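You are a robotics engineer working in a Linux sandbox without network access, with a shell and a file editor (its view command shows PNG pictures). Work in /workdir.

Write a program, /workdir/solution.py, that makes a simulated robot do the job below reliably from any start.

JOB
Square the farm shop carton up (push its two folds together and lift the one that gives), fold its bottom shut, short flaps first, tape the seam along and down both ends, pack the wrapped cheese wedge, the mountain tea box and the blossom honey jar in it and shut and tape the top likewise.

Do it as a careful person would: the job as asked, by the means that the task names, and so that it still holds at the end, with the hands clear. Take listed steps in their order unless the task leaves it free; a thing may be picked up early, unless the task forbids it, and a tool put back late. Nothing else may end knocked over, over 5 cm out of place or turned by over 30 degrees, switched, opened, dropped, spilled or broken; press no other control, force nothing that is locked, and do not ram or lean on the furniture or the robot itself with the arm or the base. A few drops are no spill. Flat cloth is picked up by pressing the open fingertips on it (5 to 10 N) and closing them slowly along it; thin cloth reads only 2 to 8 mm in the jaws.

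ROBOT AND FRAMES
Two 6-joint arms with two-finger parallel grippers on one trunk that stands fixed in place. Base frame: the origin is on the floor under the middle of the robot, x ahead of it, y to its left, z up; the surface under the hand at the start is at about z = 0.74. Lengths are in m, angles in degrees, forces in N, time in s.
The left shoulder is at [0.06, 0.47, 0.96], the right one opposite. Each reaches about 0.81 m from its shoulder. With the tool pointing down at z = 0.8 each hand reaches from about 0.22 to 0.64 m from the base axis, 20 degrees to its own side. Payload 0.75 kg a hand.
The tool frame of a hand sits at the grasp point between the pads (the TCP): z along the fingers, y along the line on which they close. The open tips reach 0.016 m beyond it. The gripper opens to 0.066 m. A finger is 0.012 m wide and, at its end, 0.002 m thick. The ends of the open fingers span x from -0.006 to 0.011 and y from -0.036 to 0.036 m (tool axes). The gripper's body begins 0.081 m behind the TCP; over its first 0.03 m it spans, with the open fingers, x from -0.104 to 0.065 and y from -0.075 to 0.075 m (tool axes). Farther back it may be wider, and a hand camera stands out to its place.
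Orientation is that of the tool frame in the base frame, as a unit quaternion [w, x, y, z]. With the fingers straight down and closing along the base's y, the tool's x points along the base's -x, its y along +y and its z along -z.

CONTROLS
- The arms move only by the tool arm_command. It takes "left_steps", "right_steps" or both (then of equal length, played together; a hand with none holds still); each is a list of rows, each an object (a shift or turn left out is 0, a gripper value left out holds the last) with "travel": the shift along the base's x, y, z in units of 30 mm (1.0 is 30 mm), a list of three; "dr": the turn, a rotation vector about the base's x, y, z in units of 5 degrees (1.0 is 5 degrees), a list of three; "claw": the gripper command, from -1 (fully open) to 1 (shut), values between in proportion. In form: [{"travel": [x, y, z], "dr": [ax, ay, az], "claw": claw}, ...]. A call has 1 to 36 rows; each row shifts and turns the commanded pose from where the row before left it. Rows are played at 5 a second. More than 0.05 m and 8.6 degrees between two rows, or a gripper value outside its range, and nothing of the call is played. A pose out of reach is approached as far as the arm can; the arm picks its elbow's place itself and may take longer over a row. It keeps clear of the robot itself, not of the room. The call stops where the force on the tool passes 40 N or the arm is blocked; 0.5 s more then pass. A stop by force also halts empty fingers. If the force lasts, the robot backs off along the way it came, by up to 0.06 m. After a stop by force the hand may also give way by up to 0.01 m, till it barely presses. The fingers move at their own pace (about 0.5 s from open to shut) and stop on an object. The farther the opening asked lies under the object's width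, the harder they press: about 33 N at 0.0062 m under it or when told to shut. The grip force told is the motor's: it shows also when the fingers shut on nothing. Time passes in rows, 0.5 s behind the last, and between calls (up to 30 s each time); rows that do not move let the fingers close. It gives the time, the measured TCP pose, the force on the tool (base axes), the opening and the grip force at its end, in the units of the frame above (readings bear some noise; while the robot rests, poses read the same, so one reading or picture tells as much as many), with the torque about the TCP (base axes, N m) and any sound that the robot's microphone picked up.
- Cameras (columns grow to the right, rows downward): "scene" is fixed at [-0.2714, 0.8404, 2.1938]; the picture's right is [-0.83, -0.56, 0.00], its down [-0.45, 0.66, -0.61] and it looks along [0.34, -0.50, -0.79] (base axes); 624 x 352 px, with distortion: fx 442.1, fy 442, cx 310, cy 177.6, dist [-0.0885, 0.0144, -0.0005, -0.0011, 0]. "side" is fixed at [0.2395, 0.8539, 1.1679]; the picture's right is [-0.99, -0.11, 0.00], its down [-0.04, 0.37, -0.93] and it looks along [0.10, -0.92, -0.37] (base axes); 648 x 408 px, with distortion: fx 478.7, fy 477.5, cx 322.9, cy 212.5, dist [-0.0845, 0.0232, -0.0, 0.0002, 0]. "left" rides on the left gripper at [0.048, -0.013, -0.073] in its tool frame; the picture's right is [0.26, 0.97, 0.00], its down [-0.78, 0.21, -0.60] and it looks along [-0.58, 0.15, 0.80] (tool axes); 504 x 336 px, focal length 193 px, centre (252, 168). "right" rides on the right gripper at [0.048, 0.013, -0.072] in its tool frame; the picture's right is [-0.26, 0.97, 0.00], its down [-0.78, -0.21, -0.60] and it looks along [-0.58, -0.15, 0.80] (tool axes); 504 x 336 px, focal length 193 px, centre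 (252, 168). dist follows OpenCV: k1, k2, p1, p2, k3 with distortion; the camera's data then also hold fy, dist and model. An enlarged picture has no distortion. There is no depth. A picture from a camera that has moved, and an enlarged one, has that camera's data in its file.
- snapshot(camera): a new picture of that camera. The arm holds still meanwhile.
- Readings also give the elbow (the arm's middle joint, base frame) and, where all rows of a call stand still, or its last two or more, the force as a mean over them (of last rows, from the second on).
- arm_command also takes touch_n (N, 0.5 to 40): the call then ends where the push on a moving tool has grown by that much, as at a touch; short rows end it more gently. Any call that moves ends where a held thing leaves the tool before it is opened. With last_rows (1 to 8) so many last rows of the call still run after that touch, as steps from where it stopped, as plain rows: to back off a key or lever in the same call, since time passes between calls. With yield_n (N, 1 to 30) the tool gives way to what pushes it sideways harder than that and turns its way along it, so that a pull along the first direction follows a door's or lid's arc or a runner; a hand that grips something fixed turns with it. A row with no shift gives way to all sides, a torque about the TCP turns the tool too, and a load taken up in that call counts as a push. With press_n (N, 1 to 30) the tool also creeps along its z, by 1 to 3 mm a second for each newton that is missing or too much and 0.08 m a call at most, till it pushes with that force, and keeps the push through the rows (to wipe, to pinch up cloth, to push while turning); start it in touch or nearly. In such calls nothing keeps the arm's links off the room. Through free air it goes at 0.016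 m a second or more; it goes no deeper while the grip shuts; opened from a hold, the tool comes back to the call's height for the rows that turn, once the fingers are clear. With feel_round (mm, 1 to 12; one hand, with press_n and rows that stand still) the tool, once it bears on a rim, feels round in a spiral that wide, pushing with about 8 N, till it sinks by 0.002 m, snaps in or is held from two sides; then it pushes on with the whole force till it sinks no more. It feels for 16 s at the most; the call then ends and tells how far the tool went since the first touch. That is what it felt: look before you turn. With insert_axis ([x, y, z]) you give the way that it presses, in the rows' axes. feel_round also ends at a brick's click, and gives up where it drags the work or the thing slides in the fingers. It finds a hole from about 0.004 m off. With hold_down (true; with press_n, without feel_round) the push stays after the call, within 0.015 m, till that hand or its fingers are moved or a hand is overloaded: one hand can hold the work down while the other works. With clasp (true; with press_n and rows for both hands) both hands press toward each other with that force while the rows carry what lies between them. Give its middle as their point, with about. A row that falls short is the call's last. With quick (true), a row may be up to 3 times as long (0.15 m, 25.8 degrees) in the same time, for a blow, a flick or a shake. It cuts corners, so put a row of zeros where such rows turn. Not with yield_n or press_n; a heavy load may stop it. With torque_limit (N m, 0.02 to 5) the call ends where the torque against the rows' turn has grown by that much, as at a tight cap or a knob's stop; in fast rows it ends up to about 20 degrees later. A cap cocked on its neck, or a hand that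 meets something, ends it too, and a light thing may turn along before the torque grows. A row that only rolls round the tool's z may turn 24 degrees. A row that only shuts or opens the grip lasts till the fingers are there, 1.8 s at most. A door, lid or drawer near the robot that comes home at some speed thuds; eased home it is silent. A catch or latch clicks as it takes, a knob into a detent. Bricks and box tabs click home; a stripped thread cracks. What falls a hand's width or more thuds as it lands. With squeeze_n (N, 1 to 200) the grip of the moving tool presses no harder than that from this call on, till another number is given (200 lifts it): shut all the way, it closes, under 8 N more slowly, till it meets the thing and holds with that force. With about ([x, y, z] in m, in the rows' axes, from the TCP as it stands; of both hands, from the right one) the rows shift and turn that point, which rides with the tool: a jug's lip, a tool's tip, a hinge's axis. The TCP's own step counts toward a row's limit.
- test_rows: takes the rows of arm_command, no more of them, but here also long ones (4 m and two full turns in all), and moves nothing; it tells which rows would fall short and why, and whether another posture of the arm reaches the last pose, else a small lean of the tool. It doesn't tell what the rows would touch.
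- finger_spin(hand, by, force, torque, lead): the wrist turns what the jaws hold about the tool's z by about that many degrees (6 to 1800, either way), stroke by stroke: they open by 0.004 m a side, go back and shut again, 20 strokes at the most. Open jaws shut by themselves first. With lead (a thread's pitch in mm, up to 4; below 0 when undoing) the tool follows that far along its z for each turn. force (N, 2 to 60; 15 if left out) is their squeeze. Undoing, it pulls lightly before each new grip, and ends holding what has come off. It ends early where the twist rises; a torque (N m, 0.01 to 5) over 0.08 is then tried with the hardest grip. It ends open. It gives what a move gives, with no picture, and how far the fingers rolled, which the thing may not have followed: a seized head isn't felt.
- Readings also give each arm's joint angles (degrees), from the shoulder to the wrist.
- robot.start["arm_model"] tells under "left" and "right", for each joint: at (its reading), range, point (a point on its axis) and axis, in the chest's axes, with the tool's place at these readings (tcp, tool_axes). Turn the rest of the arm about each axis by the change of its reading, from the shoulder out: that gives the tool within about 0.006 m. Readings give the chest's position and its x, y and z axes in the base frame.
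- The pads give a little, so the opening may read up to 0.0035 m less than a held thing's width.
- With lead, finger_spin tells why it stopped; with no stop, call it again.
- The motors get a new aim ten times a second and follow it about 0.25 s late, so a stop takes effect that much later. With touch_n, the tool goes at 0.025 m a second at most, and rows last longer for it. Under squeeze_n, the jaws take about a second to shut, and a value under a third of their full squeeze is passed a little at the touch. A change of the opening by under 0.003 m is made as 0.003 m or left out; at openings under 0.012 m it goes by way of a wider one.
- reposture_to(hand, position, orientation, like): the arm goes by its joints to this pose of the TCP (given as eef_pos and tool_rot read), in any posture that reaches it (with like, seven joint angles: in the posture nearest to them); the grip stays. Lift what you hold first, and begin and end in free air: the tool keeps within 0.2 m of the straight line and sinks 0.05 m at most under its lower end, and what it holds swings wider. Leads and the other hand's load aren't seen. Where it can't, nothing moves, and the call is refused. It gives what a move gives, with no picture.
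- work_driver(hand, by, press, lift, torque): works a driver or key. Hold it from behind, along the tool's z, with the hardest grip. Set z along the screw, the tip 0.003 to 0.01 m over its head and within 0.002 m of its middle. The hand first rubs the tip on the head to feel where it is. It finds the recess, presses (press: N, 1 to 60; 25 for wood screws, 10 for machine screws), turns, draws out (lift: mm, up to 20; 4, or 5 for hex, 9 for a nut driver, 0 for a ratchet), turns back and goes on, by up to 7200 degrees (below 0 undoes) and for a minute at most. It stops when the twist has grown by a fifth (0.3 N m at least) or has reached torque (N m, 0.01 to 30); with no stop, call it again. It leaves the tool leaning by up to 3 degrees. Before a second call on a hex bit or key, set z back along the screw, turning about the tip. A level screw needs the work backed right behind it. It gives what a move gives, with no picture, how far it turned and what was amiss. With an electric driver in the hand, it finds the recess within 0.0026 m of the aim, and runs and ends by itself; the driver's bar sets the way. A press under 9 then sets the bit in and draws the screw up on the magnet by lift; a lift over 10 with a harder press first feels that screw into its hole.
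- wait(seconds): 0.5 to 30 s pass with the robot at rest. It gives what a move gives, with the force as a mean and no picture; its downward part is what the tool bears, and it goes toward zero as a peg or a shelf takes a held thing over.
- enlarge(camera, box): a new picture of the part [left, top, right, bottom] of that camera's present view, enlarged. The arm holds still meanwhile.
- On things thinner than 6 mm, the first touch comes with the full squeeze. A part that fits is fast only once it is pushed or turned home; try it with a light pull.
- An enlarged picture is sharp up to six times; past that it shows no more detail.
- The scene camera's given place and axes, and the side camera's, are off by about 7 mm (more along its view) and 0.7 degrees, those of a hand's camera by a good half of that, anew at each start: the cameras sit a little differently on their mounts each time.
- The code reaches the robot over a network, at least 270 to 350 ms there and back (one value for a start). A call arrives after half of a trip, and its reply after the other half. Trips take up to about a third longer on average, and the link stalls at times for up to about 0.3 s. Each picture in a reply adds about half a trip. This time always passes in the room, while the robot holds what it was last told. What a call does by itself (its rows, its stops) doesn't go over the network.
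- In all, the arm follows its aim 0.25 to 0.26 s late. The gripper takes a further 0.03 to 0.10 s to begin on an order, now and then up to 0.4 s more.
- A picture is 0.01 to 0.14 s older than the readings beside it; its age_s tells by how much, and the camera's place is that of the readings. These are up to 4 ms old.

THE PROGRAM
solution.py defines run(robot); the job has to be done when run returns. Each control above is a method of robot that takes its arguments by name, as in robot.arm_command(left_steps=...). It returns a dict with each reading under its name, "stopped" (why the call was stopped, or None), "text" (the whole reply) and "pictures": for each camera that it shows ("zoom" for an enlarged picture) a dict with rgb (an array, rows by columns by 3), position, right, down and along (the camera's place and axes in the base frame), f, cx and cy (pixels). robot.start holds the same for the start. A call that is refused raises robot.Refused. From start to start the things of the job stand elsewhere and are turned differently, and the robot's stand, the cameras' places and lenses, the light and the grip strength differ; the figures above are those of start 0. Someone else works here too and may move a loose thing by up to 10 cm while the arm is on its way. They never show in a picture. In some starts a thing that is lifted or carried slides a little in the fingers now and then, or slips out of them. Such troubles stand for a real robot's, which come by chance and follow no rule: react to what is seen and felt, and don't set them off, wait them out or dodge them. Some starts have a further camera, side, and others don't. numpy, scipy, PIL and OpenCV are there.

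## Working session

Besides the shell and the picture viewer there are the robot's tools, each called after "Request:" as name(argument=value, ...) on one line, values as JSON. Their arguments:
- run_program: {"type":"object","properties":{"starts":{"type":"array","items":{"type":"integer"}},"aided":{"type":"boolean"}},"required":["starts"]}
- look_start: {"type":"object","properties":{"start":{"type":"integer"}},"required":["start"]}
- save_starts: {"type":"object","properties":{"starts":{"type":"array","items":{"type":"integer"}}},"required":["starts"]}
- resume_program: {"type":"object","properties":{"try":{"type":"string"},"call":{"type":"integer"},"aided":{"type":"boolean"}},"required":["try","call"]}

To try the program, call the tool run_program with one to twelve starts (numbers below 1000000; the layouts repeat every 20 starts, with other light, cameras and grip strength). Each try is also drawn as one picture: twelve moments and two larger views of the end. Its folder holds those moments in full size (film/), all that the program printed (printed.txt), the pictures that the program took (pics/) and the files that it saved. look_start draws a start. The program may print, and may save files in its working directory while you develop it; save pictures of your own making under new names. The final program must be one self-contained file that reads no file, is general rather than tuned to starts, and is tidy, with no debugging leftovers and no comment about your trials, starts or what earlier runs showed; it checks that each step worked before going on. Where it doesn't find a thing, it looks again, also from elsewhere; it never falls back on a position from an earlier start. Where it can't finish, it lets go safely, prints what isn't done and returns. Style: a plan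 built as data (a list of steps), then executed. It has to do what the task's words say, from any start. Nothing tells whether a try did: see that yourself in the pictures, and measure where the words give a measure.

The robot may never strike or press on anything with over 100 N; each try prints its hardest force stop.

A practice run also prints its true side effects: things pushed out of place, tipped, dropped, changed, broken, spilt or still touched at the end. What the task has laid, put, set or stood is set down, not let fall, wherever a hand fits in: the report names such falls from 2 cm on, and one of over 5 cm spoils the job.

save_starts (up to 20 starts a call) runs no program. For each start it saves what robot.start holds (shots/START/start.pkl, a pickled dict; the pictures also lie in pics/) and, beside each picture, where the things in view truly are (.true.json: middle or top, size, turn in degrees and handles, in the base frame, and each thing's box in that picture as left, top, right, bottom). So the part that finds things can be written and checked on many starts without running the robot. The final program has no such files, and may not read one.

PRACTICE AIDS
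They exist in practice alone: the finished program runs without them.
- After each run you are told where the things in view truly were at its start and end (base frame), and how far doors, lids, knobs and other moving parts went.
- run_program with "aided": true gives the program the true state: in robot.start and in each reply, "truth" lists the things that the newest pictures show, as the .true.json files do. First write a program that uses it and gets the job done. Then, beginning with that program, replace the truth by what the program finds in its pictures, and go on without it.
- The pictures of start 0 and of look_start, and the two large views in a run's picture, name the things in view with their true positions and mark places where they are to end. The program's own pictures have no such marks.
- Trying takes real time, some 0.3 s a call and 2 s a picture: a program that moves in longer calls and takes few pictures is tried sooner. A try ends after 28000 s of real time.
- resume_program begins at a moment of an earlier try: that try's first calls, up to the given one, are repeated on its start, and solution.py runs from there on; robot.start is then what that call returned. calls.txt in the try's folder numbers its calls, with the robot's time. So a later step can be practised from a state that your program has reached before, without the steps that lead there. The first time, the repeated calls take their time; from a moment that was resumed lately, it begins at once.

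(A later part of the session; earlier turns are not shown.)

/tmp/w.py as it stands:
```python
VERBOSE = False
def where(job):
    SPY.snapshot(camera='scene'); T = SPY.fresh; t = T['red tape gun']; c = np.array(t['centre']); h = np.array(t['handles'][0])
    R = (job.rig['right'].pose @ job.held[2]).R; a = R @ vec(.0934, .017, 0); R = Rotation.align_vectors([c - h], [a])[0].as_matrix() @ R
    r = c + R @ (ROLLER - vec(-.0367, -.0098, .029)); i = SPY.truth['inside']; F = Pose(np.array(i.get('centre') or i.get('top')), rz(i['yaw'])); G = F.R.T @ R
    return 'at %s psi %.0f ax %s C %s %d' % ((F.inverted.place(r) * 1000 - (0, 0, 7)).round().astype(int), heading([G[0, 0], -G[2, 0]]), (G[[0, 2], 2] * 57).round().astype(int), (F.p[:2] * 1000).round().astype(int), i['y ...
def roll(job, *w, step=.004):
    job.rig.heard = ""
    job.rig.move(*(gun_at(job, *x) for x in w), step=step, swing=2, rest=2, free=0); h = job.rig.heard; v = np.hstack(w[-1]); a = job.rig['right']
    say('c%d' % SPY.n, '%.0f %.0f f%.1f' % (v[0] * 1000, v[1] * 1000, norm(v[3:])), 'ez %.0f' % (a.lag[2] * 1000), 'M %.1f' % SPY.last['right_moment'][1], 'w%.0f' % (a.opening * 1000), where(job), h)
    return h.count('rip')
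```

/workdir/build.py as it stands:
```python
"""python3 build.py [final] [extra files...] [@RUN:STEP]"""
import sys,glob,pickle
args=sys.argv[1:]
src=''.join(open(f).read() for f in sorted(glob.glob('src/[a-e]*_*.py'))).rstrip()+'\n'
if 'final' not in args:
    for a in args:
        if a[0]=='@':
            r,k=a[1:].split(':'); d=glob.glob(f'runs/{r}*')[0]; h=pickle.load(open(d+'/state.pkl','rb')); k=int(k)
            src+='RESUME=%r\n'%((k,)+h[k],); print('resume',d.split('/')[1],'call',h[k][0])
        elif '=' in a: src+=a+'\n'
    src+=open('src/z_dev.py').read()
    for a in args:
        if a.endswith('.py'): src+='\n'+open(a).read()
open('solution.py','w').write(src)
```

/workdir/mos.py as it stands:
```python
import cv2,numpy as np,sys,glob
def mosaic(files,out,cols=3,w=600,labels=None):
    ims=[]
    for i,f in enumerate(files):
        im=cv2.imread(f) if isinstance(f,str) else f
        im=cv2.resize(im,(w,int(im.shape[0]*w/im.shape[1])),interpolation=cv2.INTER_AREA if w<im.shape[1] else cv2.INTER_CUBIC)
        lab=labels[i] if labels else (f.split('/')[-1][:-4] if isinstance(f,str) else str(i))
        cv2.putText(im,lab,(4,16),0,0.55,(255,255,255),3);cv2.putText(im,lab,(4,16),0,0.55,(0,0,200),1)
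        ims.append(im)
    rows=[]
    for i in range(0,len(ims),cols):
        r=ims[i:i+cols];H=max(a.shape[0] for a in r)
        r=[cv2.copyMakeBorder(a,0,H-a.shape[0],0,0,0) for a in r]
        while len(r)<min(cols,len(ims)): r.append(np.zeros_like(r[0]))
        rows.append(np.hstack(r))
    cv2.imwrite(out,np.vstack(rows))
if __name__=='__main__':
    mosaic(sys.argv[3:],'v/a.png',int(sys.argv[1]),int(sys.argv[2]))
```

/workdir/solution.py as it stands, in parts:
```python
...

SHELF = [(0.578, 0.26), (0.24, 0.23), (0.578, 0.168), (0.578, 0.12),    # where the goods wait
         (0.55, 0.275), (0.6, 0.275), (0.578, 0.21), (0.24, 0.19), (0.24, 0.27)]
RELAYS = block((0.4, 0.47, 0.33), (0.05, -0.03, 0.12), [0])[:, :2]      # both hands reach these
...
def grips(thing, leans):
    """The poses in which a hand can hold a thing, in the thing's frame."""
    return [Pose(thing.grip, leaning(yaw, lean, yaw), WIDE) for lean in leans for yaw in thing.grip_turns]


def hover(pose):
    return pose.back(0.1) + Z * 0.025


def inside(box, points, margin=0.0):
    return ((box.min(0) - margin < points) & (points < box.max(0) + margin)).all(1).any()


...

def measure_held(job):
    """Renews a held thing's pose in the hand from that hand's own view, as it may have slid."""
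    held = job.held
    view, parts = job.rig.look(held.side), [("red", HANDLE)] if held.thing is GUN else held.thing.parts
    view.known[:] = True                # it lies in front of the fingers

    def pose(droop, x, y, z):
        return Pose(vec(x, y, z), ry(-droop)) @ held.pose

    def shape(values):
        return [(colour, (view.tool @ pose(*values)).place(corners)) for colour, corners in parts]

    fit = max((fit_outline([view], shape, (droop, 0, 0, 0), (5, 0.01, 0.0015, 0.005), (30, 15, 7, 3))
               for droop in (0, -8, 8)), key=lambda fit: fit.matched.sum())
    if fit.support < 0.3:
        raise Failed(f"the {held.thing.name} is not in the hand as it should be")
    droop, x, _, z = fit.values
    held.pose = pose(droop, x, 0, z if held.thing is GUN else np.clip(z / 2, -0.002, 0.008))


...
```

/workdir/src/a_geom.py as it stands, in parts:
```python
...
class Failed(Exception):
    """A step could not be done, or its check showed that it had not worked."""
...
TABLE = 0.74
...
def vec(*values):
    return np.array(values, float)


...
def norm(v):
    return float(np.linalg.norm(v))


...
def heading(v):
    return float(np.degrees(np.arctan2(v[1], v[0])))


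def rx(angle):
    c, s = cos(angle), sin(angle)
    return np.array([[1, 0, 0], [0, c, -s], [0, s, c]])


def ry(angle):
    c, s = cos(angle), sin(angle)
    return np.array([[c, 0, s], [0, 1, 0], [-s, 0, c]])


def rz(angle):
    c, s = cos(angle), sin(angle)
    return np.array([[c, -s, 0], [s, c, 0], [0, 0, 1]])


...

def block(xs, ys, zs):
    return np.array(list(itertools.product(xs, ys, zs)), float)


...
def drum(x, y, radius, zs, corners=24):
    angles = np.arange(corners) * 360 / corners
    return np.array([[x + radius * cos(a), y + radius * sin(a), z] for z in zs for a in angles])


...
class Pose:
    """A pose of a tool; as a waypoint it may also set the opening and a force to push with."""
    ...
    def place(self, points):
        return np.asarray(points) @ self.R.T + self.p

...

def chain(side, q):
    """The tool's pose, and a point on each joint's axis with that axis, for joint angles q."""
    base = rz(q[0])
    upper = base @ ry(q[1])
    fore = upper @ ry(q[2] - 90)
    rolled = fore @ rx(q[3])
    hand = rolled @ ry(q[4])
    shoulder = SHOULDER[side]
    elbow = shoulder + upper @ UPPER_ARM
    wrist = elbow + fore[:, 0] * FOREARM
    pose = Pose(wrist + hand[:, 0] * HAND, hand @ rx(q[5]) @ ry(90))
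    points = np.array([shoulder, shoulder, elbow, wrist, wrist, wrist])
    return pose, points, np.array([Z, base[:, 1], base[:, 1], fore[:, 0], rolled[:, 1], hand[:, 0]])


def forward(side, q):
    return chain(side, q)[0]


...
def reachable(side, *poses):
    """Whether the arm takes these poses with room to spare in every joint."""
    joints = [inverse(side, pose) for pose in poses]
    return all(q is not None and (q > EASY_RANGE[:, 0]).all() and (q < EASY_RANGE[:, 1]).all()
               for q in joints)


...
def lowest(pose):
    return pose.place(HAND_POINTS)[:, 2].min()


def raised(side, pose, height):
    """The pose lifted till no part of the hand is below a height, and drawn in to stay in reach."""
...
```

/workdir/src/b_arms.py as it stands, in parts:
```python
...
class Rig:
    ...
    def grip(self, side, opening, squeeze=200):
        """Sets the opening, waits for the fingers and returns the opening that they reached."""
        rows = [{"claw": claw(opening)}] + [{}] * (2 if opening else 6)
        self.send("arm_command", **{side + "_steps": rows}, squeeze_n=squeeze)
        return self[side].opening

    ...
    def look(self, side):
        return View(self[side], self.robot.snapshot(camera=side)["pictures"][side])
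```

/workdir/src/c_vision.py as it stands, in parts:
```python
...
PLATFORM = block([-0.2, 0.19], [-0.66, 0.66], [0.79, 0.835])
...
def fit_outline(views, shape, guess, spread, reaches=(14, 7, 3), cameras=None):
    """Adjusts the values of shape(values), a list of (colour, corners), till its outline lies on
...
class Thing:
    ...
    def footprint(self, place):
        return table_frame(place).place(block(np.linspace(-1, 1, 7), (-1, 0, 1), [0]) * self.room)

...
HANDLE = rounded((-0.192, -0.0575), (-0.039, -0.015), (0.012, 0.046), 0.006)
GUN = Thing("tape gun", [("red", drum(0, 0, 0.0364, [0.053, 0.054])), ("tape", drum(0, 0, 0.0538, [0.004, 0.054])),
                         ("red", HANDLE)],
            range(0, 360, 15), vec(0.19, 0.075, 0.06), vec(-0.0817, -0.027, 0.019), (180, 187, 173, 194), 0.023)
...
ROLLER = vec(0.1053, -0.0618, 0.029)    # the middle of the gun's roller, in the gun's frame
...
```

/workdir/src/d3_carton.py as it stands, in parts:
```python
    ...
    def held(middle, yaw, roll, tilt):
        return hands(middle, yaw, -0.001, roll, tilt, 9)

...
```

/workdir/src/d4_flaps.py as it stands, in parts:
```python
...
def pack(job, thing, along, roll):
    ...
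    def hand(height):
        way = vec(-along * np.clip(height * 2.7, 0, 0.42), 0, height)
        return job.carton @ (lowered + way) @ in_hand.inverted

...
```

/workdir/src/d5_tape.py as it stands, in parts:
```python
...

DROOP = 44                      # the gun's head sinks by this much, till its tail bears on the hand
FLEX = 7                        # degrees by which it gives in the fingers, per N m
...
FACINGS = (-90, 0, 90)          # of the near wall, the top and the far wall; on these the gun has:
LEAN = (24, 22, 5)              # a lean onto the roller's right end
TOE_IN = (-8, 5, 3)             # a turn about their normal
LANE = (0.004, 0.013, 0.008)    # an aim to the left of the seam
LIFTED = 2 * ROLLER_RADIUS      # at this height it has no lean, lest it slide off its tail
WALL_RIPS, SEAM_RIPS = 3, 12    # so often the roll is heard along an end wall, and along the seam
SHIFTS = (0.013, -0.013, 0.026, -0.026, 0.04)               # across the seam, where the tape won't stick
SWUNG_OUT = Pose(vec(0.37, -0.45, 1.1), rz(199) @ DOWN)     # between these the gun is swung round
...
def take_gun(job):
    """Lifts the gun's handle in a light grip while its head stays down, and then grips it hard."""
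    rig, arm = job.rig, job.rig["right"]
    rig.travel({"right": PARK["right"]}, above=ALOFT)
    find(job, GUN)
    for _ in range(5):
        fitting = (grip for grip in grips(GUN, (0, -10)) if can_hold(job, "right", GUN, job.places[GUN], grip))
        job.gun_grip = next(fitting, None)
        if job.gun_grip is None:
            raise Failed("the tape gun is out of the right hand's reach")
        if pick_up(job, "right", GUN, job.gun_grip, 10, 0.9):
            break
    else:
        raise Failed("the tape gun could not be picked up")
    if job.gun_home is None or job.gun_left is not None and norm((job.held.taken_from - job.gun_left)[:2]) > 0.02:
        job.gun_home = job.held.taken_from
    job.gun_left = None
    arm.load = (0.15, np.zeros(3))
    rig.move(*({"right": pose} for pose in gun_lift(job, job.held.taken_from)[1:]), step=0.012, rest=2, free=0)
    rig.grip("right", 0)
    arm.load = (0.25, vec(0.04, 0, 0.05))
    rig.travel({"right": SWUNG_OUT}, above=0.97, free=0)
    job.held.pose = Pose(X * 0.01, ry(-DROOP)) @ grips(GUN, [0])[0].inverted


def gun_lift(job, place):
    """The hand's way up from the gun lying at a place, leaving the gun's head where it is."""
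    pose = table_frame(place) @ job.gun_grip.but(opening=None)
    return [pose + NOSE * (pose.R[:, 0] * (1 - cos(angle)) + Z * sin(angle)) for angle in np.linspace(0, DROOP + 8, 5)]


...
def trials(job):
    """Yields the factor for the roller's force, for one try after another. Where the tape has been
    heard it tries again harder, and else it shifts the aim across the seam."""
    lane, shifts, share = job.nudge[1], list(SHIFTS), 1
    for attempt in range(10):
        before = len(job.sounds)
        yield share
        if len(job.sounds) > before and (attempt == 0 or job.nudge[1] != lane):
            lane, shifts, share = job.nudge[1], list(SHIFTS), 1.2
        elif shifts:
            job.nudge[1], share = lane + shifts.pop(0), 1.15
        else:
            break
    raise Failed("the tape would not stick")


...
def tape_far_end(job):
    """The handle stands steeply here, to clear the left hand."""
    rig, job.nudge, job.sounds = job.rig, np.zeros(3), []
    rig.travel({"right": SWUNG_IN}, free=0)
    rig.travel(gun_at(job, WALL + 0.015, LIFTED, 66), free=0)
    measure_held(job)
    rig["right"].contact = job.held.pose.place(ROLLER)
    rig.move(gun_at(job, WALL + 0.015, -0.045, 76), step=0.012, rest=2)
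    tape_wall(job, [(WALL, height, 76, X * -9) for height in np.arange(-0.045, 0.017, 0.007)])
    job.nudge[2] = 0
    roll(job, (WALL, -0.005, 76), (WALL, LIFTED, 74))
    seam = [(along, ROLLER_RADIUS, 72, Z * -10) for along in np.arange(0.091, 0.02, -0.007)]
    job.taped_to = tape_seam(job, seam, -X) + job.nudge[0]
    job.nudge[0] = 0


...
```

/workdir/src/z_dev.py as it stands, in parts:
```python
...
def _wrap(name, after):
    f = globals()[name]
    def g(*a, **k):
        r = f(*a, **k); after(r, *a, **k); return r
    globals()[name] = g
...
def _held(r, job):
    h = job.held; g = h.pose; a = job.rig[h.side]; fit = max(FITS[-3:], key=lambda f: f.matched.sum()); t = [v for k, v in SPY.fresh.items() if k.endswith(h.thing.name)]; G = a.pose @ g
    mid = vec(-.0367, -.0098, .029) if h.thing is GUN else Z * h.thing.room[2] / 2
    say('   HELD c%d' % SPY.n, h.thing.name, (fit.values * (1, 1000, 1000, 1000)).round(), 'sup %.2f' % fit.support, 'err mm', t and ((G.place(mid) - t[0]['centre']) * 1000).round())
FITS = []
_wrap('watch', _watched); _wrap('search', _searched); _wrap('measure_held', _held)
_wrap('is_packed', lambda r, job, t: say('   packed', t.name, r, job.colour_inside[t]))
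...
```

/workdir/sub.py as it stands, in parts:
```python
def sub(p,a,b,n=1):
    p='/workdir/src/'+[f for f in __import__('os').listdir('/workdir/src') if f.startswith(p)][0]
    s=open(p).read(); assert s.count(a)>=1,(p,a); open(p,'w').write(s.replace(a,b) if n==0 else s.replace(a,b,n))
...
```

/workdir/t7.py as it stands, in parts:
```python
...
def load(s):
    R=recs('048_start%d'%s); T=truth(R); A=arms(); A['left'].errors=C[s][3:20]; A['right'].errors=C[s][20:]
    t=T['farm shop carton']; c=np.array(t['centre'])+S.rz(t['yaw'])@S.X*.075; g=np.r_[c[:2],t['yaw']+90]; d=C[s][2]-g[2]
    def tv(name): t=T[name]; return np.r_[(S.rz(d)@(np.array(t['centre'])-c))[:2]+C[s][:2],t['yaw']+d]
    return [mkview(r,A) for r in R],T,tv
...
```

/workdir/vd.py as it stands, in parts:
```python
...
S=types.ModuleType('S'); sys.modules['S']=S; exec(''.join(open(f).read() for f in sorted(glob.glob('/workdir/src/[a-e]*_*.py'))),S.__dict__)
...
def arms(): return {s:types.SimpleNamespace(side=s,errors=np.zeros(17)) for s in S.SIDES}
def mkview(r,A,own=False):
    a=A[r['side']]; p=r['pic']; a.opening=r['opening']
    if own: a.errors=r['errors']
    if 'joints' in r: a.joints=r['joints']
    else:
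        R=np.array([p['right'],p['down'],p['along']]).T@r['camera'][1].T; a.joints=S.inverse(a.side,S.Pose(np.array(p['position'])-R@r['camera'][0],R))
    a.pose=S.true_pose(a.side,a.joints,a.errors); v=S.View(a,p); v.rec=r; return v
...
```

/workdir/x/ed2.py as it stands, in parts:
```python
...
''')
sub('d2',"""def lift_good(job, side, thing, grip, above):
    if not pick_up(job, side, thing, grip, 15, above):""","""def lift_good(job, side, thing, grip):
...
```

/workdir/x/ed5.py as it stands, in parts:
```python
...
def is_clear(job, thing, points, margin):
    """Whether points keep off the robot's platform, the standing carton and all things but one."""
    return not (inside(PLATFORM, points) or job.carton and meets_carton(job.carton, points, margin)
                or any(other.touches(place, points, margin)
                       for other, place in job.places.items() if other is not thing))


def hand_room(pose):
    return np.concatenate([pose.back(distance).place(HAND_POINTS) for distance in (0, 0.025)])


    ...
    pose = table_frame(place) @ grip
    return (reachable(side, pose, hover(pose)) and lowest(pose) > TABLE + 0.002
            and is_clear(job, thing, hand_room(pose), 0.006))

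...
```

```bash
cd /workdir; cat > t31.py <<'E'
from vd import *
import sys
D=pickle.load(open('/tmp/gunviews.pkl','rb')); A=arms(); ims=[]
known=S.Pose(S.X*.01,S.ry(-44))@S.grips(S.GUN,[0])[0].inverted
pose=lambda d,x,y,z: S.Pose(S.vec(x,y,z),S.ry(-d))@known
ROLL=S.drum(0,0,.0538,[.004,.054],36)
for r in D[5:]:
    v=mkview(r,A,True); v.known[:]=True
    t=r['t']; a=v.tool.R.T@(np.array(t['centre'])-t['handles'][0]); true=S.heading([a[0],a[2]])-44
    out=[]
    for parts in ([('red',S.HANDLE)],[('red',S.HANDLE),('tape',ROLL)]):
        shape=lambda val:[(c,(v.tool@pose(*val)).place(k)) for c,k in parts]
        fit=max((S.fit_outline([v],shape,(d,0,0,0),(5,.01,.0015,.005),(30,15,7,3)) for d in (0,-8,8)),key=lambda f:f.matched.sum())
        out.append('%5.1f %s %.2f'%(fit.values[0]-true,(fit.values[1:]*1e3).round().astype(int),fit.support))
    shape=lambda val:[('red',(v.tool@pose(true,*val)).place(S.HANDLE))]
    f=S.fit_outline([v],shape,(0,0,0),(.01,.0015,.005),(30,15,7,3))
    print('%-12s %3d true %5.1f side %5.1f'%(r['run'],r['n'],true,np.degrees(np.arcsin(a[1]/S.norm(a)))+10.3*0),(f.values*1e3).round().astype(int),'%.2f'%f.support,'|',' | '.join(out))
E
python3 t31.py
```

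```text
054_start10  177 true  -1.8 side  -9.8 [ 3 -3  3] 0.58 |  -0.2 [ 3 -3  3] 0.59 |  -0.2 [ 3 -3  3] 0.38
055_start10  170 true  -1.1 side  -9.9 [ 3 -2  3] 0.56 |  -0.6 [ 3 -2  3] 0.59 |  -0.4 [ 3 -1  3] 0.39
058_start10  170 true  -1.1 side  -9.3 [ 2 -2  3] 0.56 |  -1.3 [ 2 -2  3] 0.61 |  -0.6 [ 2 -2  3] 0.38
062_start10  170 true  -1.6 side  -9.2 [ 2 -1  4] 0.56 |   0.2 [ 2 -1  4] 0.59 |   0.7 [ 2 -1  3] 0.38
063_start10  170 true  -1.2 side  -9.8 [ 2 -2  3] 0.57 |  -1.2 [ 2 -2  3] 0.59 |  -0.7 [ 2 -2  3] 0.37
064_start10  170 true  -0.8 side -10.0 [ 2 -1  3] 0.53 |  -1.7 [ 2 -1  3] 0.57 |  -0.7 [ 2 -1  3] 0.38
066_start10  170 true  -0.9 side  -9.7 [ 2 -2  4] 0.57 |  -1.1 [ 2 -2  3] 0.60 |  -0.8 [ 2 -2  3] 0.39
066_start10  403 true  -1.5 side  -9.7 [ 3 -2  4] 0.55 |   0.1 [ 3 -2  4] 0.56 |  -0.4 [ 3 -2  3] 0.38
067_start3   208 true   2.6 side -10.6 [-4 -1 10] 0.78 |  -1.2 [-3 -1  9] 0.78 |  -1.3 [-3 -1  8] 0.53
067_start8   184 true   1.8 side -10.9 [-2 -2  9] 0.69 |  -2.0 [-2 -2  8] 0.82 |  -1.5 [-2 -2  8] 0.56
068_start3   212 true   2.9 side -10.8 [-4 -1  9] 0.76 |  -1.2 [-4 -1  9] 0.77 |  -0.9 [-4 -1  8] 0.51
068_start8   191 true   2.2 side -10.6 [-3 -2  9] 0.82 |  -1.0 [-3 -2  9] 0.83 |  -0.8 [-3 -2  8] 0.53
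069_start8   191 true   2.2 side -10.8 [-3 -2  9] 0.82 |  -1.1 [-3 -2  9] 0.85 |  -0.7 [-3 -2  8] 0.53
075_start8   407 true   6.3 side -10.6 [-12  -1  23] 0.73 |  -1.9 [-11  -1  21] 0.70 |  -1.0 [-11  -1  19] 0.50
077_start3   212 true   2.8 side -10.7 [-4 -2  9] 0.74 |  -1.6 [-4 -2  8] 0.75 |  -1.2 [-4 -2  8] 0.51
079_start0   171 true   2.8 side  -9.4 [ 2 -1 14] 0.71 |   1.1 [ 2  0 15] 0.75 |   1.1 [ 2  0 15] 0.53
079_start0   393 true   1.8 side  -9.5 [ 2 -1  3] 0.56 |  -0.7 [ 2 -1  3] 0.60 |  -0.1 [ 2 -1  3] 0.36
079_start10  196 true  -2.3 side  -9.7 [ 4 -1  3] 0.61 |  -0.4 [ 4 -1  3] 0.59 |  -0.1 [ 4 -1  3] 0.39
079_start10  462 true  -2.6 side  -9.1 [ 4 -2  3] 0.57 |  -0.5 [ 4 -2  3] 0.56 |  -0.0 [ 3 -2  3] 0.37
079_start14  176 true   0.8 side -12.3 [ 1 -2  3] 0.33 |  -5.2 [ 2 -2  3] 0.57 |  -5.2 [ 2 -2  3] 0.44
079_start3   214 true   2.3 side -10.8 [-3 -2  9] 0.69 |  -1.0 [-3 -2  9] 0.74 |  -0.8 [-3 -2  8] 0.51
080_start10  196 true  -1.9 side -10.0 [ 3 -1  3] 0.54 |  -1.3 [ 3 -1  3] 0.59 |  -1.1 [ 3 -1  2] 0.39
081_start10  196 true  -2.4 side  -9.4 [ 3 -2  3] 0.52 |  -0.2 [ 3 -2  3] 0.54 |  -0.4 [ 3 -1  3] 0.35
083_start0   171 true   3.2 side  -9.8 [ 1 -1 16] 0.80 |   0.7 [ 1 -1 16] 0.79 |   0.8 [ 1 -1 16] 0.55
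083_start0   510 true   0.9 side -12.4 [ 1 -2  4] 0.32 |  -5.9 [ 1 -3  5] 0.53 |  -5.7 [ 2 -2  4] 0.32
083_start14  176 true  -1.5 side -10.4 [ 3 -2  4] 0.57 |  -0.4 [ 3 -2  4] 0.58 |  -0.2 [ 3 -2  3] 0.38
083_start14  504 true  -1.5 side -10.3 [ 1 -3  3] 0.62 |  -0.5 [ 2 -3  3] 0.63 |   0.1 [ 1 -3  3] 0.42
083_start2   178 true  -0.5 side -10.0 [ 3 -2  5] 0.40 |  -2.5 [ 3 -2  5] 0.55 |  -2.4 [ 3 -2  4] 0.36
084_start1   205 true  -0.4 side -10.2 [ 4 -2  1] 0.58 |  -1.1 [ 4 -2  1] 0.62 |  -0.8 [ 4 -2  1] 0.41
084_start4   193 true  -1.8 side  -7.1 [ 5 -1  2] 0.31 |   4.9 [ 5 -1  4] 0.50 |   4.7 [ 5 -1  2] 0.32
```

```bash
cd /workdir; cat > t31.py <<'E'
from vd import *
import sys
D=pickle.load(open('/tmp/gunviews.pkl','rb')); A=arms(); ims=[]
known=S.Pose(S.X*.01,S.ry(-44))@S.grips(S.GUN,[0])[0].inverted
def pose(d,x,y,z,roll=0,pitch=0):
    G=S.Pose(S.vec(x,y,z),S.ry(-d))@known; c=S.vec(-.0817,-.027,.029); Q=S.rx(roll)@S.rz(pitch)
    return G@S.Pose(c-Q@c,Q)
ROLL=S.drum(0,0,.0538,[.004,.054],36); H=[('red',S.HANDLE)]; HR=H+[('tape',ROLL)]
V=[(H,(3,.01,.0015,.005,5,2),0),(HR,(3,.01,.0015,.005,5,2),0),(HR,(2,.01,.0015,.005,5,2),350),(HR,(5,.01,.0015,.005,5,3),0),(H,(1,.01,.0015,.005,5,2),350)]
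E=[]
for r in D[5:]:
    v=mkview(r,A,True); v.known[:]=True
    t=r['t']; a=v.tool.R.T@(np.array(t['centre'])-t['handles'][0]); true=S.heading([a[0],a[2]])-44
    out=[]; e=[]
    for parts,sp,k in V:
        dr=lambda val: val[0]+(k*val[3]-2 if k else 0)
        shape=lambda val:[(c,(v.tool@pose(dr(val),*val[1:])).place(q)) for c,q in parts]
        fit=S.fit_outline([v],shape,(0,0,0,0,0,0),sp,(30,15,7,3))
        b=pose(dr(fit.values),*fit.values[1:]).R@S.vec(.0934,.017,0); e.append(S.heading([b[0],b[2]])-44-true)
        out.append('%4.1f %3.0f %2.0f %.2f'%(e[-1],*fit.values[4:],fit.support))
    E.append(e); print('%-11s %4.1f'%(r['run'],true),'|',' | '.join(out))
E=np.array(E); print(E.mean(0),E.std(0),np.abs(E-E.mean(0)).max(0))
E
python3 t31.py | tail -22
```

```text
067_start8   1.8 | -2.7   2 -0 0.76 | -2.4  -1 -0 0.55 | -2.9   2 -0 0.53 | -2.6  -1 -0 0.57 | -1.6   1  0 0.81
068_start3   2.9 | -5.8   4 -2 0.77 | -6.5  -2 -3 0.54 | -5.0   2 -2 0.52 | -7.2  -3 -3 0.54 | -4.8   7 -1 0.70
068_start8   2.2 | -2.0   1 -0 0.83 | -6.5   1 -2 0.54 | -3.5   1 -1 0.55 | -6.8  -1 -3 0.55 | -1.7   1 -0 0.83
069_start8   2.2 | -2.1   2 -0 0.83 | -6.1   1 -2 0.56 | -5.3   4 -2 0.51 | -7.6   1 -3 0.56 | -1.6   1 -0 0.85
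075_start8   6.3 | -5.2  -1 -2 0.48 | -4.7   3 -1 0.56 | -2.9   3 -1 0.55 | -5.5   3 -2 0.50 | -5.7   3 -2 0.50
077_start3   2.8 | -6.6   4 -2 0.77 | -7.4  -3 -3 0.55 | -6.8   3 -3 0.53 | -8.4  -4 -4 0.51 | -3.6   4 -1 0.70
079_start0   2.8 | -1.7   2 -1 0.84 | -1.5   1 -1 0.59 | -1.1   1 -1 0.60 | -1.4   2 -1 0.59 | -1.3   2 -1 0.81
079_start0   1.8 | -1.6  -1 -1 0.59 | -1.9  -2 -1 0.40 | -2.2  -1 -1 0.39 | -2.5  -2 -1 0.39 | -1.6  -2 -1 0.59
079_start10 -2.3 | -1.5   0 -1 0.54 | -1.3  -1 -1 0.39 | -0.8   1 -0 0.38 | -8.5  -1 -4 0.42 |  1.1   0  1 0.59
079_start10 -2.6 | -1.3  -1 -1 0.54 | -0.5  -2 -1 0.35 |  0.7  -0 -0 0.37 | -7.4  -2 -4 0.37 |  0.8   1  1 0.56
079_start14  0.8 | -6.6   4 -0 0.51 | -13.0  -2 -4 0.40 | -8.8   6 -1 0.37 | -16.0  -1 -5 0.43 | -3.3   2  1 0.58
079_start3   2.3 | -5.0   3 -2 0.73 | -6.0  -4 -3 0.52 | -4.8   2 -2 0.46 | -7.1  -5 -3 0.54 | -2.3  -4 -1 0.70
080_start10 -1.9 | -2.4  -1 -1 0.56 | -9.5  -8 -5 0.44 | -5.6   4 -2 0.34 | -12.9  -8 -6 0.42 |  0.2   1  1 0.56
081_start10 -2.4 | -1.6  -0 -1 0.56 | -4.5   0 -2 0.36 | -2.9   4 -1 0.32 | -10.4  -2 -5 0.41 |  0.8   1  0 0.52
083_start0   3.2 | -1.4   2 -1 0.83 | -1.2   1 -1 0.59 | -0.8   1 -1 0.60 | -1.0   1 -1 0.60 | -1.2   2 -0 0.83
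083_start0   0.9 | -8.2  -0 -1 0.65 | -8.5 -17 -3 0.49 | -6.9  -9 -2 0.33 | -11.2 -13 -3 0.50 | -1.8  -2  2 0.53
083_start14 -1.5 | -0.7   3 -0 0.58 | -8.6  -4 -4 0.44 | -3.7   4 -2 0.35 | -11.7  -2 -5 0.44 | -0.4   2  0 0.56
083_start14 -1.5 | -2.8   3 -1 0.58 | -3.7  -7 -3 0.37 |  2.5  -6  0 0.51 | -10.1 -12 -6 0.44 | -0.9   2 -0 0.62
083_start2  -0.5 | -7.6   4 -3 0.49 | -10.4  -4 -5 0.38 | -6.7   1 -5 0.20 | -13.6  -3 -6 0.41 | -2.0   4  1 0.52
084_start1  -0.4 | -11.3   2 -5 0.38 | -10.5   1 -5 0.26 | -3.8   3 -1 0.39 | -15.9  -0 -7 0.34 | -1.7   1 -0 0.60
084_start4  -1.8 | -7.7   5 -7 0.52 | -8.3   1 -8 0.35 | -4.0  12 -5 0.27 | -13.4  -1 -10 0.39 | -0.0   2 -2 0.46
[-4.97  -6.72  -4.246 -9.741 -1.317] [3.083 3.494 2.906 4.223 1.531] [6.307 6.291 6.748 8.79  4.339]
```

```bash
cd /workdir; cat > t31.py <<'E'
from vd import *
import sys
D=pickle.load(open('/tmp/gunviews.pkl','rb')); A=arms(); ims=[]
known=S.Pose(S.X*.01,S.ry(-42))@S.grips(S.GUN,[0])[0].inverted
def pose(d,x,y,z): return S.Pose(S.vec(x,y,z),S.ry(-d))@known
H=[('red',S.HANDLE)]
V=[(H,(.01,.01,.0015,.005),370),(H,(.3,.01,.0015,.005),370),(H,(1,.01,.0015,.005),370)]
E=[]
for r in D[5:]:
    v=mkview(r,A,True); v.known[:]=True
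    t=r['t']; a=v.tool.R.T@(np.array(t['centre'])-t['handles'][0]); true=S.heading([a[0],a[2]])-42
    out=[]; e=[]
    for parts,sp,k in V:
        dr=lambda val: val[0]+k*val[3]
        shape=lambda val:[(c,(v.tool@pose(dr(val),*val[1:])).place(q)) for c,q in parts]
        fit=S.fit_outline([v],shape,(0,0,0,0),sp,(30,15,7,3))
        e.append(dr(fit.values)-true)
        out.append('%4.1f %s %.2f'%(e[-1],(fit.values[1:]*1e3).round().astype(int),fit.support))
    E.append(e); print('%-11s %4.1f'%(r['run'],true),'|',' | '.join(out))
E=np.array(E); print(E.mean(0),E.std(0),np.abs(E-E.mean(0)).max(0))
E
python3 t31.py | tail -19
```

```text
069_start8   4.2 | -1.1 [-3 -2  8] 0.85 | -1.1 [-3 -2  8] 0.85 | -1.1 [-3 -2  8] 0.85
075_start8   8.3 | -0.9 [-11  -1  20] 0.55 | -0.9 [-11  -1  20] 0.56 | -0.8 [-12  -1  20] 0.63
077_start3   4.8 | -1.8 [-4 -2  8] 0.74 | -1.8 [-4 -2  8] 0.75 | -1.5 [-4 -2  8] 0.75
079_start0   4.8 |  0.5 [ 2 -1 14] 0.75 |  0.5 [ 2 -1 14] 0.74 |  0.7 [ 2 -1 14] 0.75
079_start0   3.8 | -2.6 [ 2 -2  3] 0.53 | -2.5 [ 2 -2  3] 0.52 | -1.6 [ 2 -1  3] 0.56
079_start10 -0.3 |  1.2 [ 4 -1  2] 0.50 |  1.1 [ 4 -1  2] 0.50 |  0.5 [ 4 -1  3] 0.54
079_start10 -0.6 |  1.4 [ 3 -2  2] 0.51 |  1.4 [ 3 -2  2] 0.52 |  0.8 [ 3 -2  2] 0.53
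079_start14  2.8 | -2.5 [ 2 -2  1] 0.39 | -2.6 [ 2 -2  1] 0.39 | -4.2 [ 2 -1  1] 0.55
079_start3   4.3 | -1.2 [-3 -2  8] 0.73 | -1.2 [-3 -2  8] 0.73 | -1.1 [-3 -2  8] 0.72
080_start10  0.1 |  0.6 [ 3 -1  2] 0.50 |  0.5 [ 3 -1  2] 0.50 | -0.2 [ 3 -1  2] 0.54
081_start10 -0.4 |  1.2 [ 3 -1  2] 0.51 |  1.1 [ 3 -1  2] 0.50 |  0.8 [ 3 -1  2] 0.52
083_start0   5.2 |  0.6 [ 1 -1 16] 0.79 |  0.6 [ 1 -1 16] 0.78 |  0.5 [ 1 -1 16] 0.77
083_start0   2.9 | -2.5 [ 1 -1  1] 0.35 | -2.5 [ 1 -1  1] 0.34 | -3.5 [ 1 -2  2] 0.31
083_start14  0.5 |  0.6 [ 2 -2  3] 0.56 |  0.5 [ 2 -2  3] 0.57 |  0.0 [ 3 -2  3] 0.57
083_start14  0.5 |  0.4 [ 1 -3  3] 0.62 |  0.4 [ 1 -3  3] 0.62 |  0.1 [ 1 -3  3] 0.62
083_start2   1.5 | -0.1 [ 3 -2  4] 0.42 | -0.2 [ 3 -2  4] 0.44 | -1.1 [ 3 -2  4] 0.45
084_start1   1.6 | -1.4 [ 4 -2  1] 0.62 | -1.4 [ 4 -2  1] 0.62 | -1.5 [ 4 -2  1] 0.62
084_start4   0.2 |  1.4 [ 5 -1  4] 0.38 |  1.7 [ 5 -2  5] 0.42 |  2.9 [ 5 -2  5] 0.47
[-0.316 -0.336 -0.586] [1.182 1.166 1.293] [2.261 2.254 3.605]
```

```bash
cd /workdir; for s in 2 5; do grep -B7 "FAILED" runs/084_start$s/log.txt | sed 's/  */ /g' | cut -c1-330; done; grep -B8 FAILED runs/084_start1/log.txt | sed 's/  */ /g' | cut -c1-200; cat t28.py
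```

```text
 c71 l [0.395 0.211 0.77 ] e [0.6 1. 0.2] [-0. -0. -0.2] F [ 2 -2 4] w 0.0658 q [ -42 37 94 11 61 -139]
 c73 l [0.391 0.184 0.889] e [-0.9 -0.3 -2.4] [0.1 0.5 0.2] F [ 0 -1 -6] w 0.0504 q [ -44 28 84 8 81 -137]
 c74 l [0.215 0.229 0.892] e [ 1. -1.3 0.5] [-0.4 -0.2 0.2] F [ 4 -8 -2] w 0.0504 q [-66 -7 134 16 50 -81]
 HELD c75 tea box [ 1. -8. -1. 10.] sup 0.61 err mm [18. 3. -3.]
 c76 l [0.233 0.229 0.802] e [ 1.3 -0.7 4.6] [-0.6 -0.1 -0.3] F [-4 2 20] w 0.0507 q [-62 8 138 24 31 -88]
 c77 TEXT None {'left hand out of reach, approached as far as the arm can': "row 3 (row 3: the arm would meet the robot's body; short by 0.004 m and 0.0 degrees)"}
 c77 l [0.233 0.229 0.786] e [0. 0. 0.] [0. 0. 0.] F [ 2 0 19] w 0.0507 q [-62 12 138 28 28 -92]
 FAILED c77 an arm was stopped on its way ['make_room:1174', 'set_aside:1166', 'set_down:1106']
 c70 l [0.504 0.14 0.773] e [-0.5 0.5 2.6] [-0.2 -0.2 -0. ] F [-9 6 3] w 0.066 q [-32 47 74 -17 52 60]
 c72 l [0.501 0.169 0.891] e [-0.3 4. -0.6] [0.3 0.6 0.3] F [ 3 -1 -4] w 0.0504 q [-29 34 73 -15 67 58]
 c73 l [0.213 0.232 0.896] e [-1.3 2.3 4.1] [-0.2 -0.8 -0.3] F [ 4 -8 -1] w 0.0504 q [-67 -9 135 18 51 -80]
 HELD c74 tea box [-1. 4. 1. 18.] sup 0.94 err mm [2. 0. 8.]
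 c75 l [0.246 0.231 0.809] e [4.2 1.4 5.3] [-0.6 -0.8 0.3] F [ 1 2 18] w 0.0506 q [-61 7 138 29 31 -89]
 c76 TEXT None {'left hand out of reach, approached as far as the arm can': "row 4 (row 4: the arm would meet the robot's body; short by 0.005 m and 0.0 degrees)"}
 c76 l [0.248 0.231 0.788] e [0. 0. 0.] [0. 0. 0.] F [ 5 -1 15] w 0.0506 q [-61 12 138 33 27 -93]
 FAILED c76 an arm was stopped on its way ['make_room:1174', 'set_aside:1166', 'set_down:1106']
 c389 l [0.579 0.166 0.77 ] e [-0. -0.6 -0. ] [-0.3 -0.1 -0.1] F [-11 7 3] w 0.0657 q [-32 55 58 9 56 -39]
 c391 l [0.552 0.166 0.885] e [-0.8 -0.5 -6.5] [ 0.4 0.5 -0.2] F [13 -8 -4] w 0.0505 q [-34 41 61 8 67 -39]
 c392 l [0.553 0.165 0.971] e [ 0.3 -1.7 -6.7] [ 0.2 0.4 -0. ] F [ 1 -2 -5] w 0.0505 q [-34 40 48 8 82 -36]
 c393 l [0.332 0.001 0.963] e [-0.1 -2.1 -1.7] [ 0.3 0.4 -0.2] F [ 16 -19 3] w 0.0505 q [-50 52 30 -25 109 50]
 HELD c394 tea box [ 2. 5. -1. 16.] sup 0.89 err mm [ 1. -4. 3.]
 c395 l [0.312 0.011 0.818] e [-0.6 2.5 5.2] [-0.4 -0.3 -0.2] F [0 0 2] w 0.0505 q [-52 50 60 -22 82 61]
 c396 l [0.31 0.01 0.797] e [0.2 0.6 3.7] [-0.2 -0.1 -0.1] F [ 2 -2 3] w 0.0505 q [-52 52 61 -23 80 61]
 c397 l [0.31 0.01 0.797] e [0.2 0.6 3.7] [-0.2 -0.1 -0.1] F [ 2 -4 -1] w 0.066 q [-52 52 61 -23 80 61]
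 FAILED c397 a move leads out of the arms' reach ['pack:1552', '_logged_move:1955', 'move:371']
from vd import *
from types import SimpleNamespace as N
import json
L=[]
for s in range(20):
    T={}
    for k in glob.glob(f'/workdir/shots/{s}/**/*.true.json',recursive=True):
        d=json.load(open(k)); d=d if isinstance(d,list) else d.get('things',d)
        for t in d: T[t['name']]=t
    T.setdefault('farm shop carton',{'centre':[.386,-.197,.74],'yaw':-102.6})
    W={th:np.r_[T[n]['centre'][:2],T[n]['yaw']] for n,th in(('wrapped cheese wedge',S.CHEESE),('mountain tea box',S.TEA),('blossom honey jar',S.JAR),('farm shop carton',S.FLAT_CARTON))}
    c=W[S.FLAT_CARTON]; c[:2]+=(S.rz(c[2])@[.075,0,0])[:2]; c[2]+=90; L.append(W)
log=[]
def lift(job,side,th,g): job.h=th; log.append(side[0]+th.name[0]); return True
def down(job,goal): job.places[job.h]=goal
def find(job,th):
    f=sys._getframe(1); job.places[th]=job.places[th]+f.f_locals['shift']; log.append('S'+th.name[0])
S.lift_good=lift; S.set_down=down; S.find=find
rig=N(travel=lambda *a,**k:0,move=lambda *a,**k:0); rng=np.random.default_rng(0)
for n in range(int(sys.argv[1])):
    W=dict(L[n%20]); j=N(carton=None,places=W,rig=rig)
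    if n>=20:
        for th in S.GOODS:
            for _ in range(50):
                p=L[n%20][th]+np.r_[rng.normal(0,.02,2),rng.uniform(0,360)]
                if S.is_clear(j,th,th.footprint(p),.02) and p[0]<.62: W[th]=p; break
    log.clear(); t=time.time(); P0={k.name[0]:v.round(2) for k,v in W.items()}
    try: S.set_aside(j,S.GOODS); r=''
    except S.Failed as e: r='FAIL %s %s %s'%(e,P0,[W[t].round(2) for t in S.GOODS])
    if r or n<20 or time.time()-t>8: print(n,' '.join(log),'%.0fs'%(time.time()-t),r,end='\n' if r else ' | ')
```

```bash
cd /workdir; python3 - <<'E'
from vd import *
for q,err in (([-62,8,138,24,31,-88],[-1.2,.1,-.4,3,-2.1,1.9]),([-61,7,138,29,31,-89],[-.4,.2,0,1.1,-1.6,1.1])):
    P=S.forward('left',np.array(q,float)+err); pts=P.place(S.HAND_POINTS); print(P.p,P.R[:,2],P.R[:,0]); k=pts[:,0]<.2; print(pts[k][np.argsort(pts[k][:,2])[:4]])
E
grep -h "^ c[0-9]* l \[0.2[0-9]* 0.[12][0-9]* *0.7" runs/08[3]*/log.txt runs/079*/log.txt | sed 's/  */ /g' | cut -c1-150 | head
```

```text
[0.233 0.224 0.808] [ 0.258 -0.024 -0.966] [-0.966  0.001 -0.258]
[[0.2   0.225 0.84 ]
 [0.199 0.166 0.842]
 [0.185 0.302 0.874]
 [0.185 0.264 0.875]]
[0.246 0.232 0.813] [ 0.287 -0.013 -0.958] [-0.958 -0.016 -0.287]
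[[0.194 0.309 0.877]
 [0.194 0.271 0.878]
 [0.194 0.233 0.879]
 [0.195 0.195 0.879]]
 c86 l [0.249 0.135 0.789] e [-3.1 2.8 -1.5] [ 0.6 0.3 -0. ] F [-2 4 4] w 0.066 q [-68 23 117 22 35 -86]
 c92 l [0.251 0.201 0.791] e [-0. 1. 0.2] [-0.1 0.2 0. ] F [-2 2 3] w 0.0423 q [-62 15 131 23 28 -83]
 c456 l [0.255 0.199 0.791] e [ 1.2 -2.7 0.8] [-0.1 0.1 -0.1] F [-3 4 4] w 0.066 q [-58 13 135 19 18 -46]
 c89 l [0.255 0.201 0.792] e [ 0.3 0.9 -0. ] [ 0.1 -0.1 -0.1] F [1 0 2] w 0.0429 q [-63 15 131 31 28 -88]
 c450 l [0.257 0.2 0.792] e [ 1.3 -1.5 1.8] [-0.2 -0.2 0.3] F [-3 4 4] w 0.066 q [-59 13 135 22 18 -48]
 c77 l [0.255 0.201 0.776] e [0.4 1.2 1.9] [-0.3 -0.1 -0. ] F [ 0 -1 4] w 0.0504 q [ -57 26 115 7 54 -157]
 c92 l [0.253 0.2 0.792] e [0.8 0.3 0.7] [-0.3 -0.1 0.1] F [ 1 -1 6] w 0.0423 q [-62 15 131 26 27 -86]
 c75 l [0.253 0.201 0.798] e [-2.4 -0.6 0.9] [ 0.2 -0.2 -0.1] F [ 2 -3 4] w 0.0505 q [ -59 23 115 7 56 -155]
 c76 l [0.257 0.203 0.774] e [1.9 1.2 1.9] [ 0. -0.3 -0. ] F [ 1 -2 3] w 0.0505 q [ -58 26 115 8 52 -156]
 c388 l [0.255 0.211 0.799] e [-2.6 2.9 -0.4] [ 0.4 0.4 -0.1] F [-4 5 4] w 0.066 q [-47 12 134 -27 25 65]
```

```bash
cd /workdir; cat sub.py; python3 - <<'E'
from sub import *
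sub('d2','''SHELF = [(0.578, 0.26), (0.24, 0.23), (0.578, 0.168), (0.578, 0.12),    # where the goods wait
         (0.55, 0.275), (0.6, 0.275), (0.578, 0.21), (0.24, 0.19), (0.24, 0.27)]''','''SHELF = [(0.578, 0.26), (0.252, 0.22), (0.578, 0.168), (0.578, 0.12),   # where the goods wait
         (0.55, 0.275), (0.6, 0.275), (0.578, 0.21), (0.252, 0.19), (0.252, 0.25)]''')
sub('d2','''    return (reachable(side, pose, hover(pose)) and lowest(pose) > TABLE + 0.002
            and is_clear(job, thing, hand_room(pose), 0.006))''','''    carried = (hover(pose) @ grip.inverted).place(thing.footprint(np.zeros(3)) - Z * TABLE)
    return (reachable(side, pose, hover(pose)) and lowest(pose) > TABLE + 0.002
            and is_clear(job, thing, hand_room(pose), 0.006) and not inside(PLATFORM, pose.place(HAND_CAMERA), 0.022)
            and (thing is GUN or carried[:, 0].min() > PLATFORM[:, 0].max() + 0.01))''')
sub('a_','''

def chain(side, q):''','''HAND_CAMERA = block([0.065], [-0.026, 0.026], [-0.081])


def chain(side, q):''')
E
sed -n '/^HAND_POINTS/,/^def chain/p' src/a_geom.py; cat >> t28.py <<'E'
print(); print(sorted(round(th.footprint(W[th])[:,0].min(),3) for W in L for th in S.GOODS)[:8])
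E
time python3 t28.py 120
```

```text
def sub(p,a,b,n=1):
    p='/workdir/src/'+[f for f in __import__('os').listdir('/workdir/src') if f.startswith(p)][0]
    s=open(p).read(); assert s.count(a)>=1,(p,a); open(p,'w').write(s.replace(a,b) if n==0 else s.replace(a,b,n))
def block(p,start,end,new):
    p='/workdir/src/'+[f for f in __import__('os').listdir('/workdir/src') if f.startswith(p)][0]
    s=open(p).read(); a=s.index(start); b=s.index(end,a+1) if end else len(s); open(p,'w').write(s[:a]+new+s[b:])
HAND_POINTS = np.concatenate([
    block([-0.003, 0.008], [-0.035, 0.035], [0.016]),                   # fingertips
    block([-0.012, 0.016], [-0.044, 0.044], [-0.006]),
    block([-0.024, 0.024], [-0.059, 0, 0.059], [-0.04]),                # knuckles
    block([-0.03, 0.03], [-0.076, -0.038, 0, 0.038, 0.076], [-0.078]),  # rail
    block([-0.115, -0.07], [-0.022, 0.022], [-0.1, -0.143]),            # camera bracket
    block([-0.035, 0.035], [-0.035, 0.035], [-0.14, -0.2])])            # wrist
HAND_CAMERA = block([0.065], [-0.026, 0.026], [-0.081])


def chain(side, q):
0 lc lt lh 1s  | 1 lc lh rt lt 0s  | 2 lc lt lh 1s  | 3 lc lh St rt lt 1s  | 4 lc lh rt lt 0s  | 5 lc lt lh 1s  | 6 lc lh lt 1s  | 7 lc lt lh 1s  | 8 lc lt lh 1s  | 9 lc lt lh 1s  | 10 lc lt lh 1s  | 11 lc lt lh 1s  | 12 lt lh 0s  | 13 lc lh rt lt 1s  | 14 lc lt lh 1s  | 15 lc lt lh 1s  | 16 lc lh rt lt 1s  | 17 lc lh St rt lt 1s  | 18 lc lt lh 1s  | 19 lc lh St lt 1s  | 101 lc rt lt 0s FAIL no hand can get at the honey jar {'c': array([  0.31,  -0.  , -25.73]), 't': array([  0.42,  -0.11, 190.34]), 'h': array([ 0.62, -0.  , 77.72]), 'f': array([ 0.34, -0.39, -4.  ])} [array([0.58, 0.26, 0.  ]), array([  0.58,   0.17, 180.  ]), array([ 0.62, -0.  , 77.72])]

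[np.float64(0.182), np.float64(0.233), np.float64(0.238), np.float64(0.239), np.float64(0.247), np.float64(0.248), np.float64(0.249), np.float64(0.254)]
real	1m34.437s
user	1m34.308s
sys	0m0.048s
```

```bash
cd /workdir; python3 - <<'E'
from sub import *
block('d2','def measure_held(job):','def lift_good','''def fit_held(job, parts, pose, guesses, spread):
    """The values for which pose(*values) shows the held thing as its hand's camera sees it."""
    view = job.rig.look(job.held.side)
    view.known[:] = True                # it lies in front of the fingers

    def shape(values):
        return [(colour, (view.tool @ pose(*values)).place(corners)) for colour, corners in parts]

    fit = max((fit_outline([view], shape, guess, spread, (30, 15, 7, 3)) for guess in guesses),
              key=lambda fit: fit.matched.sum())
    if fit.support < 0.24:
        raise Failed(f"the {job.held.thing.name} is not in the hand as it should be")
    return fit.values


def measure_held(job):
    """Renews the pose in the hand of one of the goods, as it may have slid."""
    def pose(droop, x, y, z):
        return Pose(vec(x, y, z), ry(-droop)) @ job.held.pose

    droop, x, _, z = fit_held(job, job.held.thing.parts, pose, block((0, -8, 8), [0], [0], [0]),
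                              (5, 0.01, 0.0015, 0.005))
    job.held.pose = pose(droop, x, 0, np.clip(z / 2, -0.002, 0.008))


''')
sub('a_','''def block(xs, ys, zs):
    return np.array(list(itertools.product(xs, ys, zs)), float)''','''def block(*ranges):
    return np.array(list(itertools.product(*ranges)), float)''')
sub('d5','DROOP = 44 ','DROOP = 41 ')
sub('d5','np.linspace(0, DROOP + 8, 5)]','np.linspace(0, DROOP + 11, 5)]')
sub('d5','''    job.held.pose = Pose(X * 0.01, ry(-DROOP)) @ grips(GUN, [0])[0].inverted
''','''    job.held.pose = gun_in_hand(0, 0, 0)


def gun_in_hand(x, y, z):
    """The gun's pose in the hand for a shift of the grip: the farther out, the more it droops."""
    return Pose(vec(0.01 + x, y, z), ry(-DROOP - 370 * z)) @ grips(GUN, [0])[0].inverted


def measure_gun(job):
    x, _, z = fit_held(job, [("red", HANDLE)], gun_in_hand, [(0, 0, 0), (0, 0, 0.012)], (0.01, 0.0015, 0.005))
    job.held.pose = gun_in_hand(x, 0, z)
    job.rig["right"].contact = job.held.pose.place(ROLLER)
''')
sub('d5','''    measure_held(job)
    rig["right"].contact = job.held.pose.place(ROLLER)
''','''    measure_gun(job)
''')
sub('d5','LEAN = (24, 22, 5) ','LEAN = (24, 25, 5) ')
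sub('d5','LANE = (0.004, 0.013, 0.008)','LANE = (0.006, 0.016, 0.012)')
sub('d5','''        elif shifts:
            job.nudge[1], share = lane + shifts.pop(0), 1.15''','''        elif shifts and abs(lane) < 0.03:
            job.nudge[1], share = lane + shifts.pop(0), 1.15''')
sub('d5','SHIFTS = (0.013, -0.013, 0.026, -0.026, 0.04)               #','SHIFTS = (0.013, -0.013, 0.026, -0.026)                     #')
sub('d4','''        return job.carton @ (lowered + way) @ in_hand.inverted''','''        return raised("left", job.carton @ (lowered + way) @ in_hand.inverted, 0)''')
sub('z_',"""fit = max(FITS[-3:], key=lambda f: f.matched.sum())""","""fit = max(FITS[-2 if h.thing is GUN else -3:], key=lambda f: f.matched.sum())""")
sub('z_',"""(fit.values * (1, 1000, 1000, 1000)).round()""","""(fit.values * (1, 1000, 1000, 1000)[-len(fit.values):]).round()""")
sub('z_',"_wrap('measure_held', _held)","_wrap('measure_held', _held); _wrap('measure_gun', _held)")
E
cat > t31.py <<'E'
from vd import *
from types import SimpleNamespace as N
D=pickle.load(open('/tmp/gunviews.pkl','rb')); A=arms(); E=[]
for r in D[5:]:
    v=mkview(r,A,True); t=r['t']; a=v.tool.R.T@(np.array(t['centre'])-t['handles'][0]); true=S.heading([a[0],a[2]])
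    class R(dict): look=lambda s,x:v
    j=N(rig=R(right=N()),held=N(side='right',thing=S.GUN)); S.measure_gun(j); b=j.held.pose.R[:,0]; E.append(S.heading([b[0],b[2]])-true)
print(np.round(E,1))
E
python3 t31.py; grep -n "STRETCH\|SHOULDER\[side\]) \*" src/a_geom.py; grep -n "measure_held\|fit_held" dry2.py
```

```text
[-0.2 -0.9 -0.8 -0.  -0.7 -1.1 -0.7 -0.3 -1.8 -1.6 -2.2 -1.8 -1.7 -0.3 -2.5 -0.1 -3.2  0.4  0.5 -3.  -1.9 -0.4  0.7 -0.  -3.8 -0.1 -0.3 -0.8 -2.2  1.2]
140:STRETCH = 0.6                           # the farthest that a wrist gets from its shoulder
206:    outward = (pose.back(HAND).p - SHOULDER[side]) * (1, 1, 0)
208:    return pose + outward * min(0, np.sqrt(max(STRETCH ** 2 - rise ** 2, 0)) / norm(outward) - 1)
28:    S.measure_held=lambda job:None; S.overlap=lambda *a:1; S.sample=lambda im,p:np.zeros(p.shape[:-1]); cnt=__import__('itertools').count()
```

```bash
cd /workdir; sed -i 's/S.measure_held=lambda job:None;/S.measure_held=S.measure_gun=lambda job:None;/' dry2.py; python3 build.py; python3 dry2.py 1 2 4 5 6 7 9 11 12 2>&1 | grep -v "gap 0.027\|^The carton is\|^calls\|^Not done\|^Could" | cut -c1-200 | head -30; python3 build.py x/w.py
```

```text
1 cpu 8 clock 1336
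2 cpu 8 clock 1292
4 cpu 7 clock 1322
5 cpu 8 clock 1298
6 cpu 8 clock 1280
7 cpu 8 clock 1297
9 cpu 8 clock 1289
11 cpu 8 clock 1277
12 cpu 7 clock 1249
```

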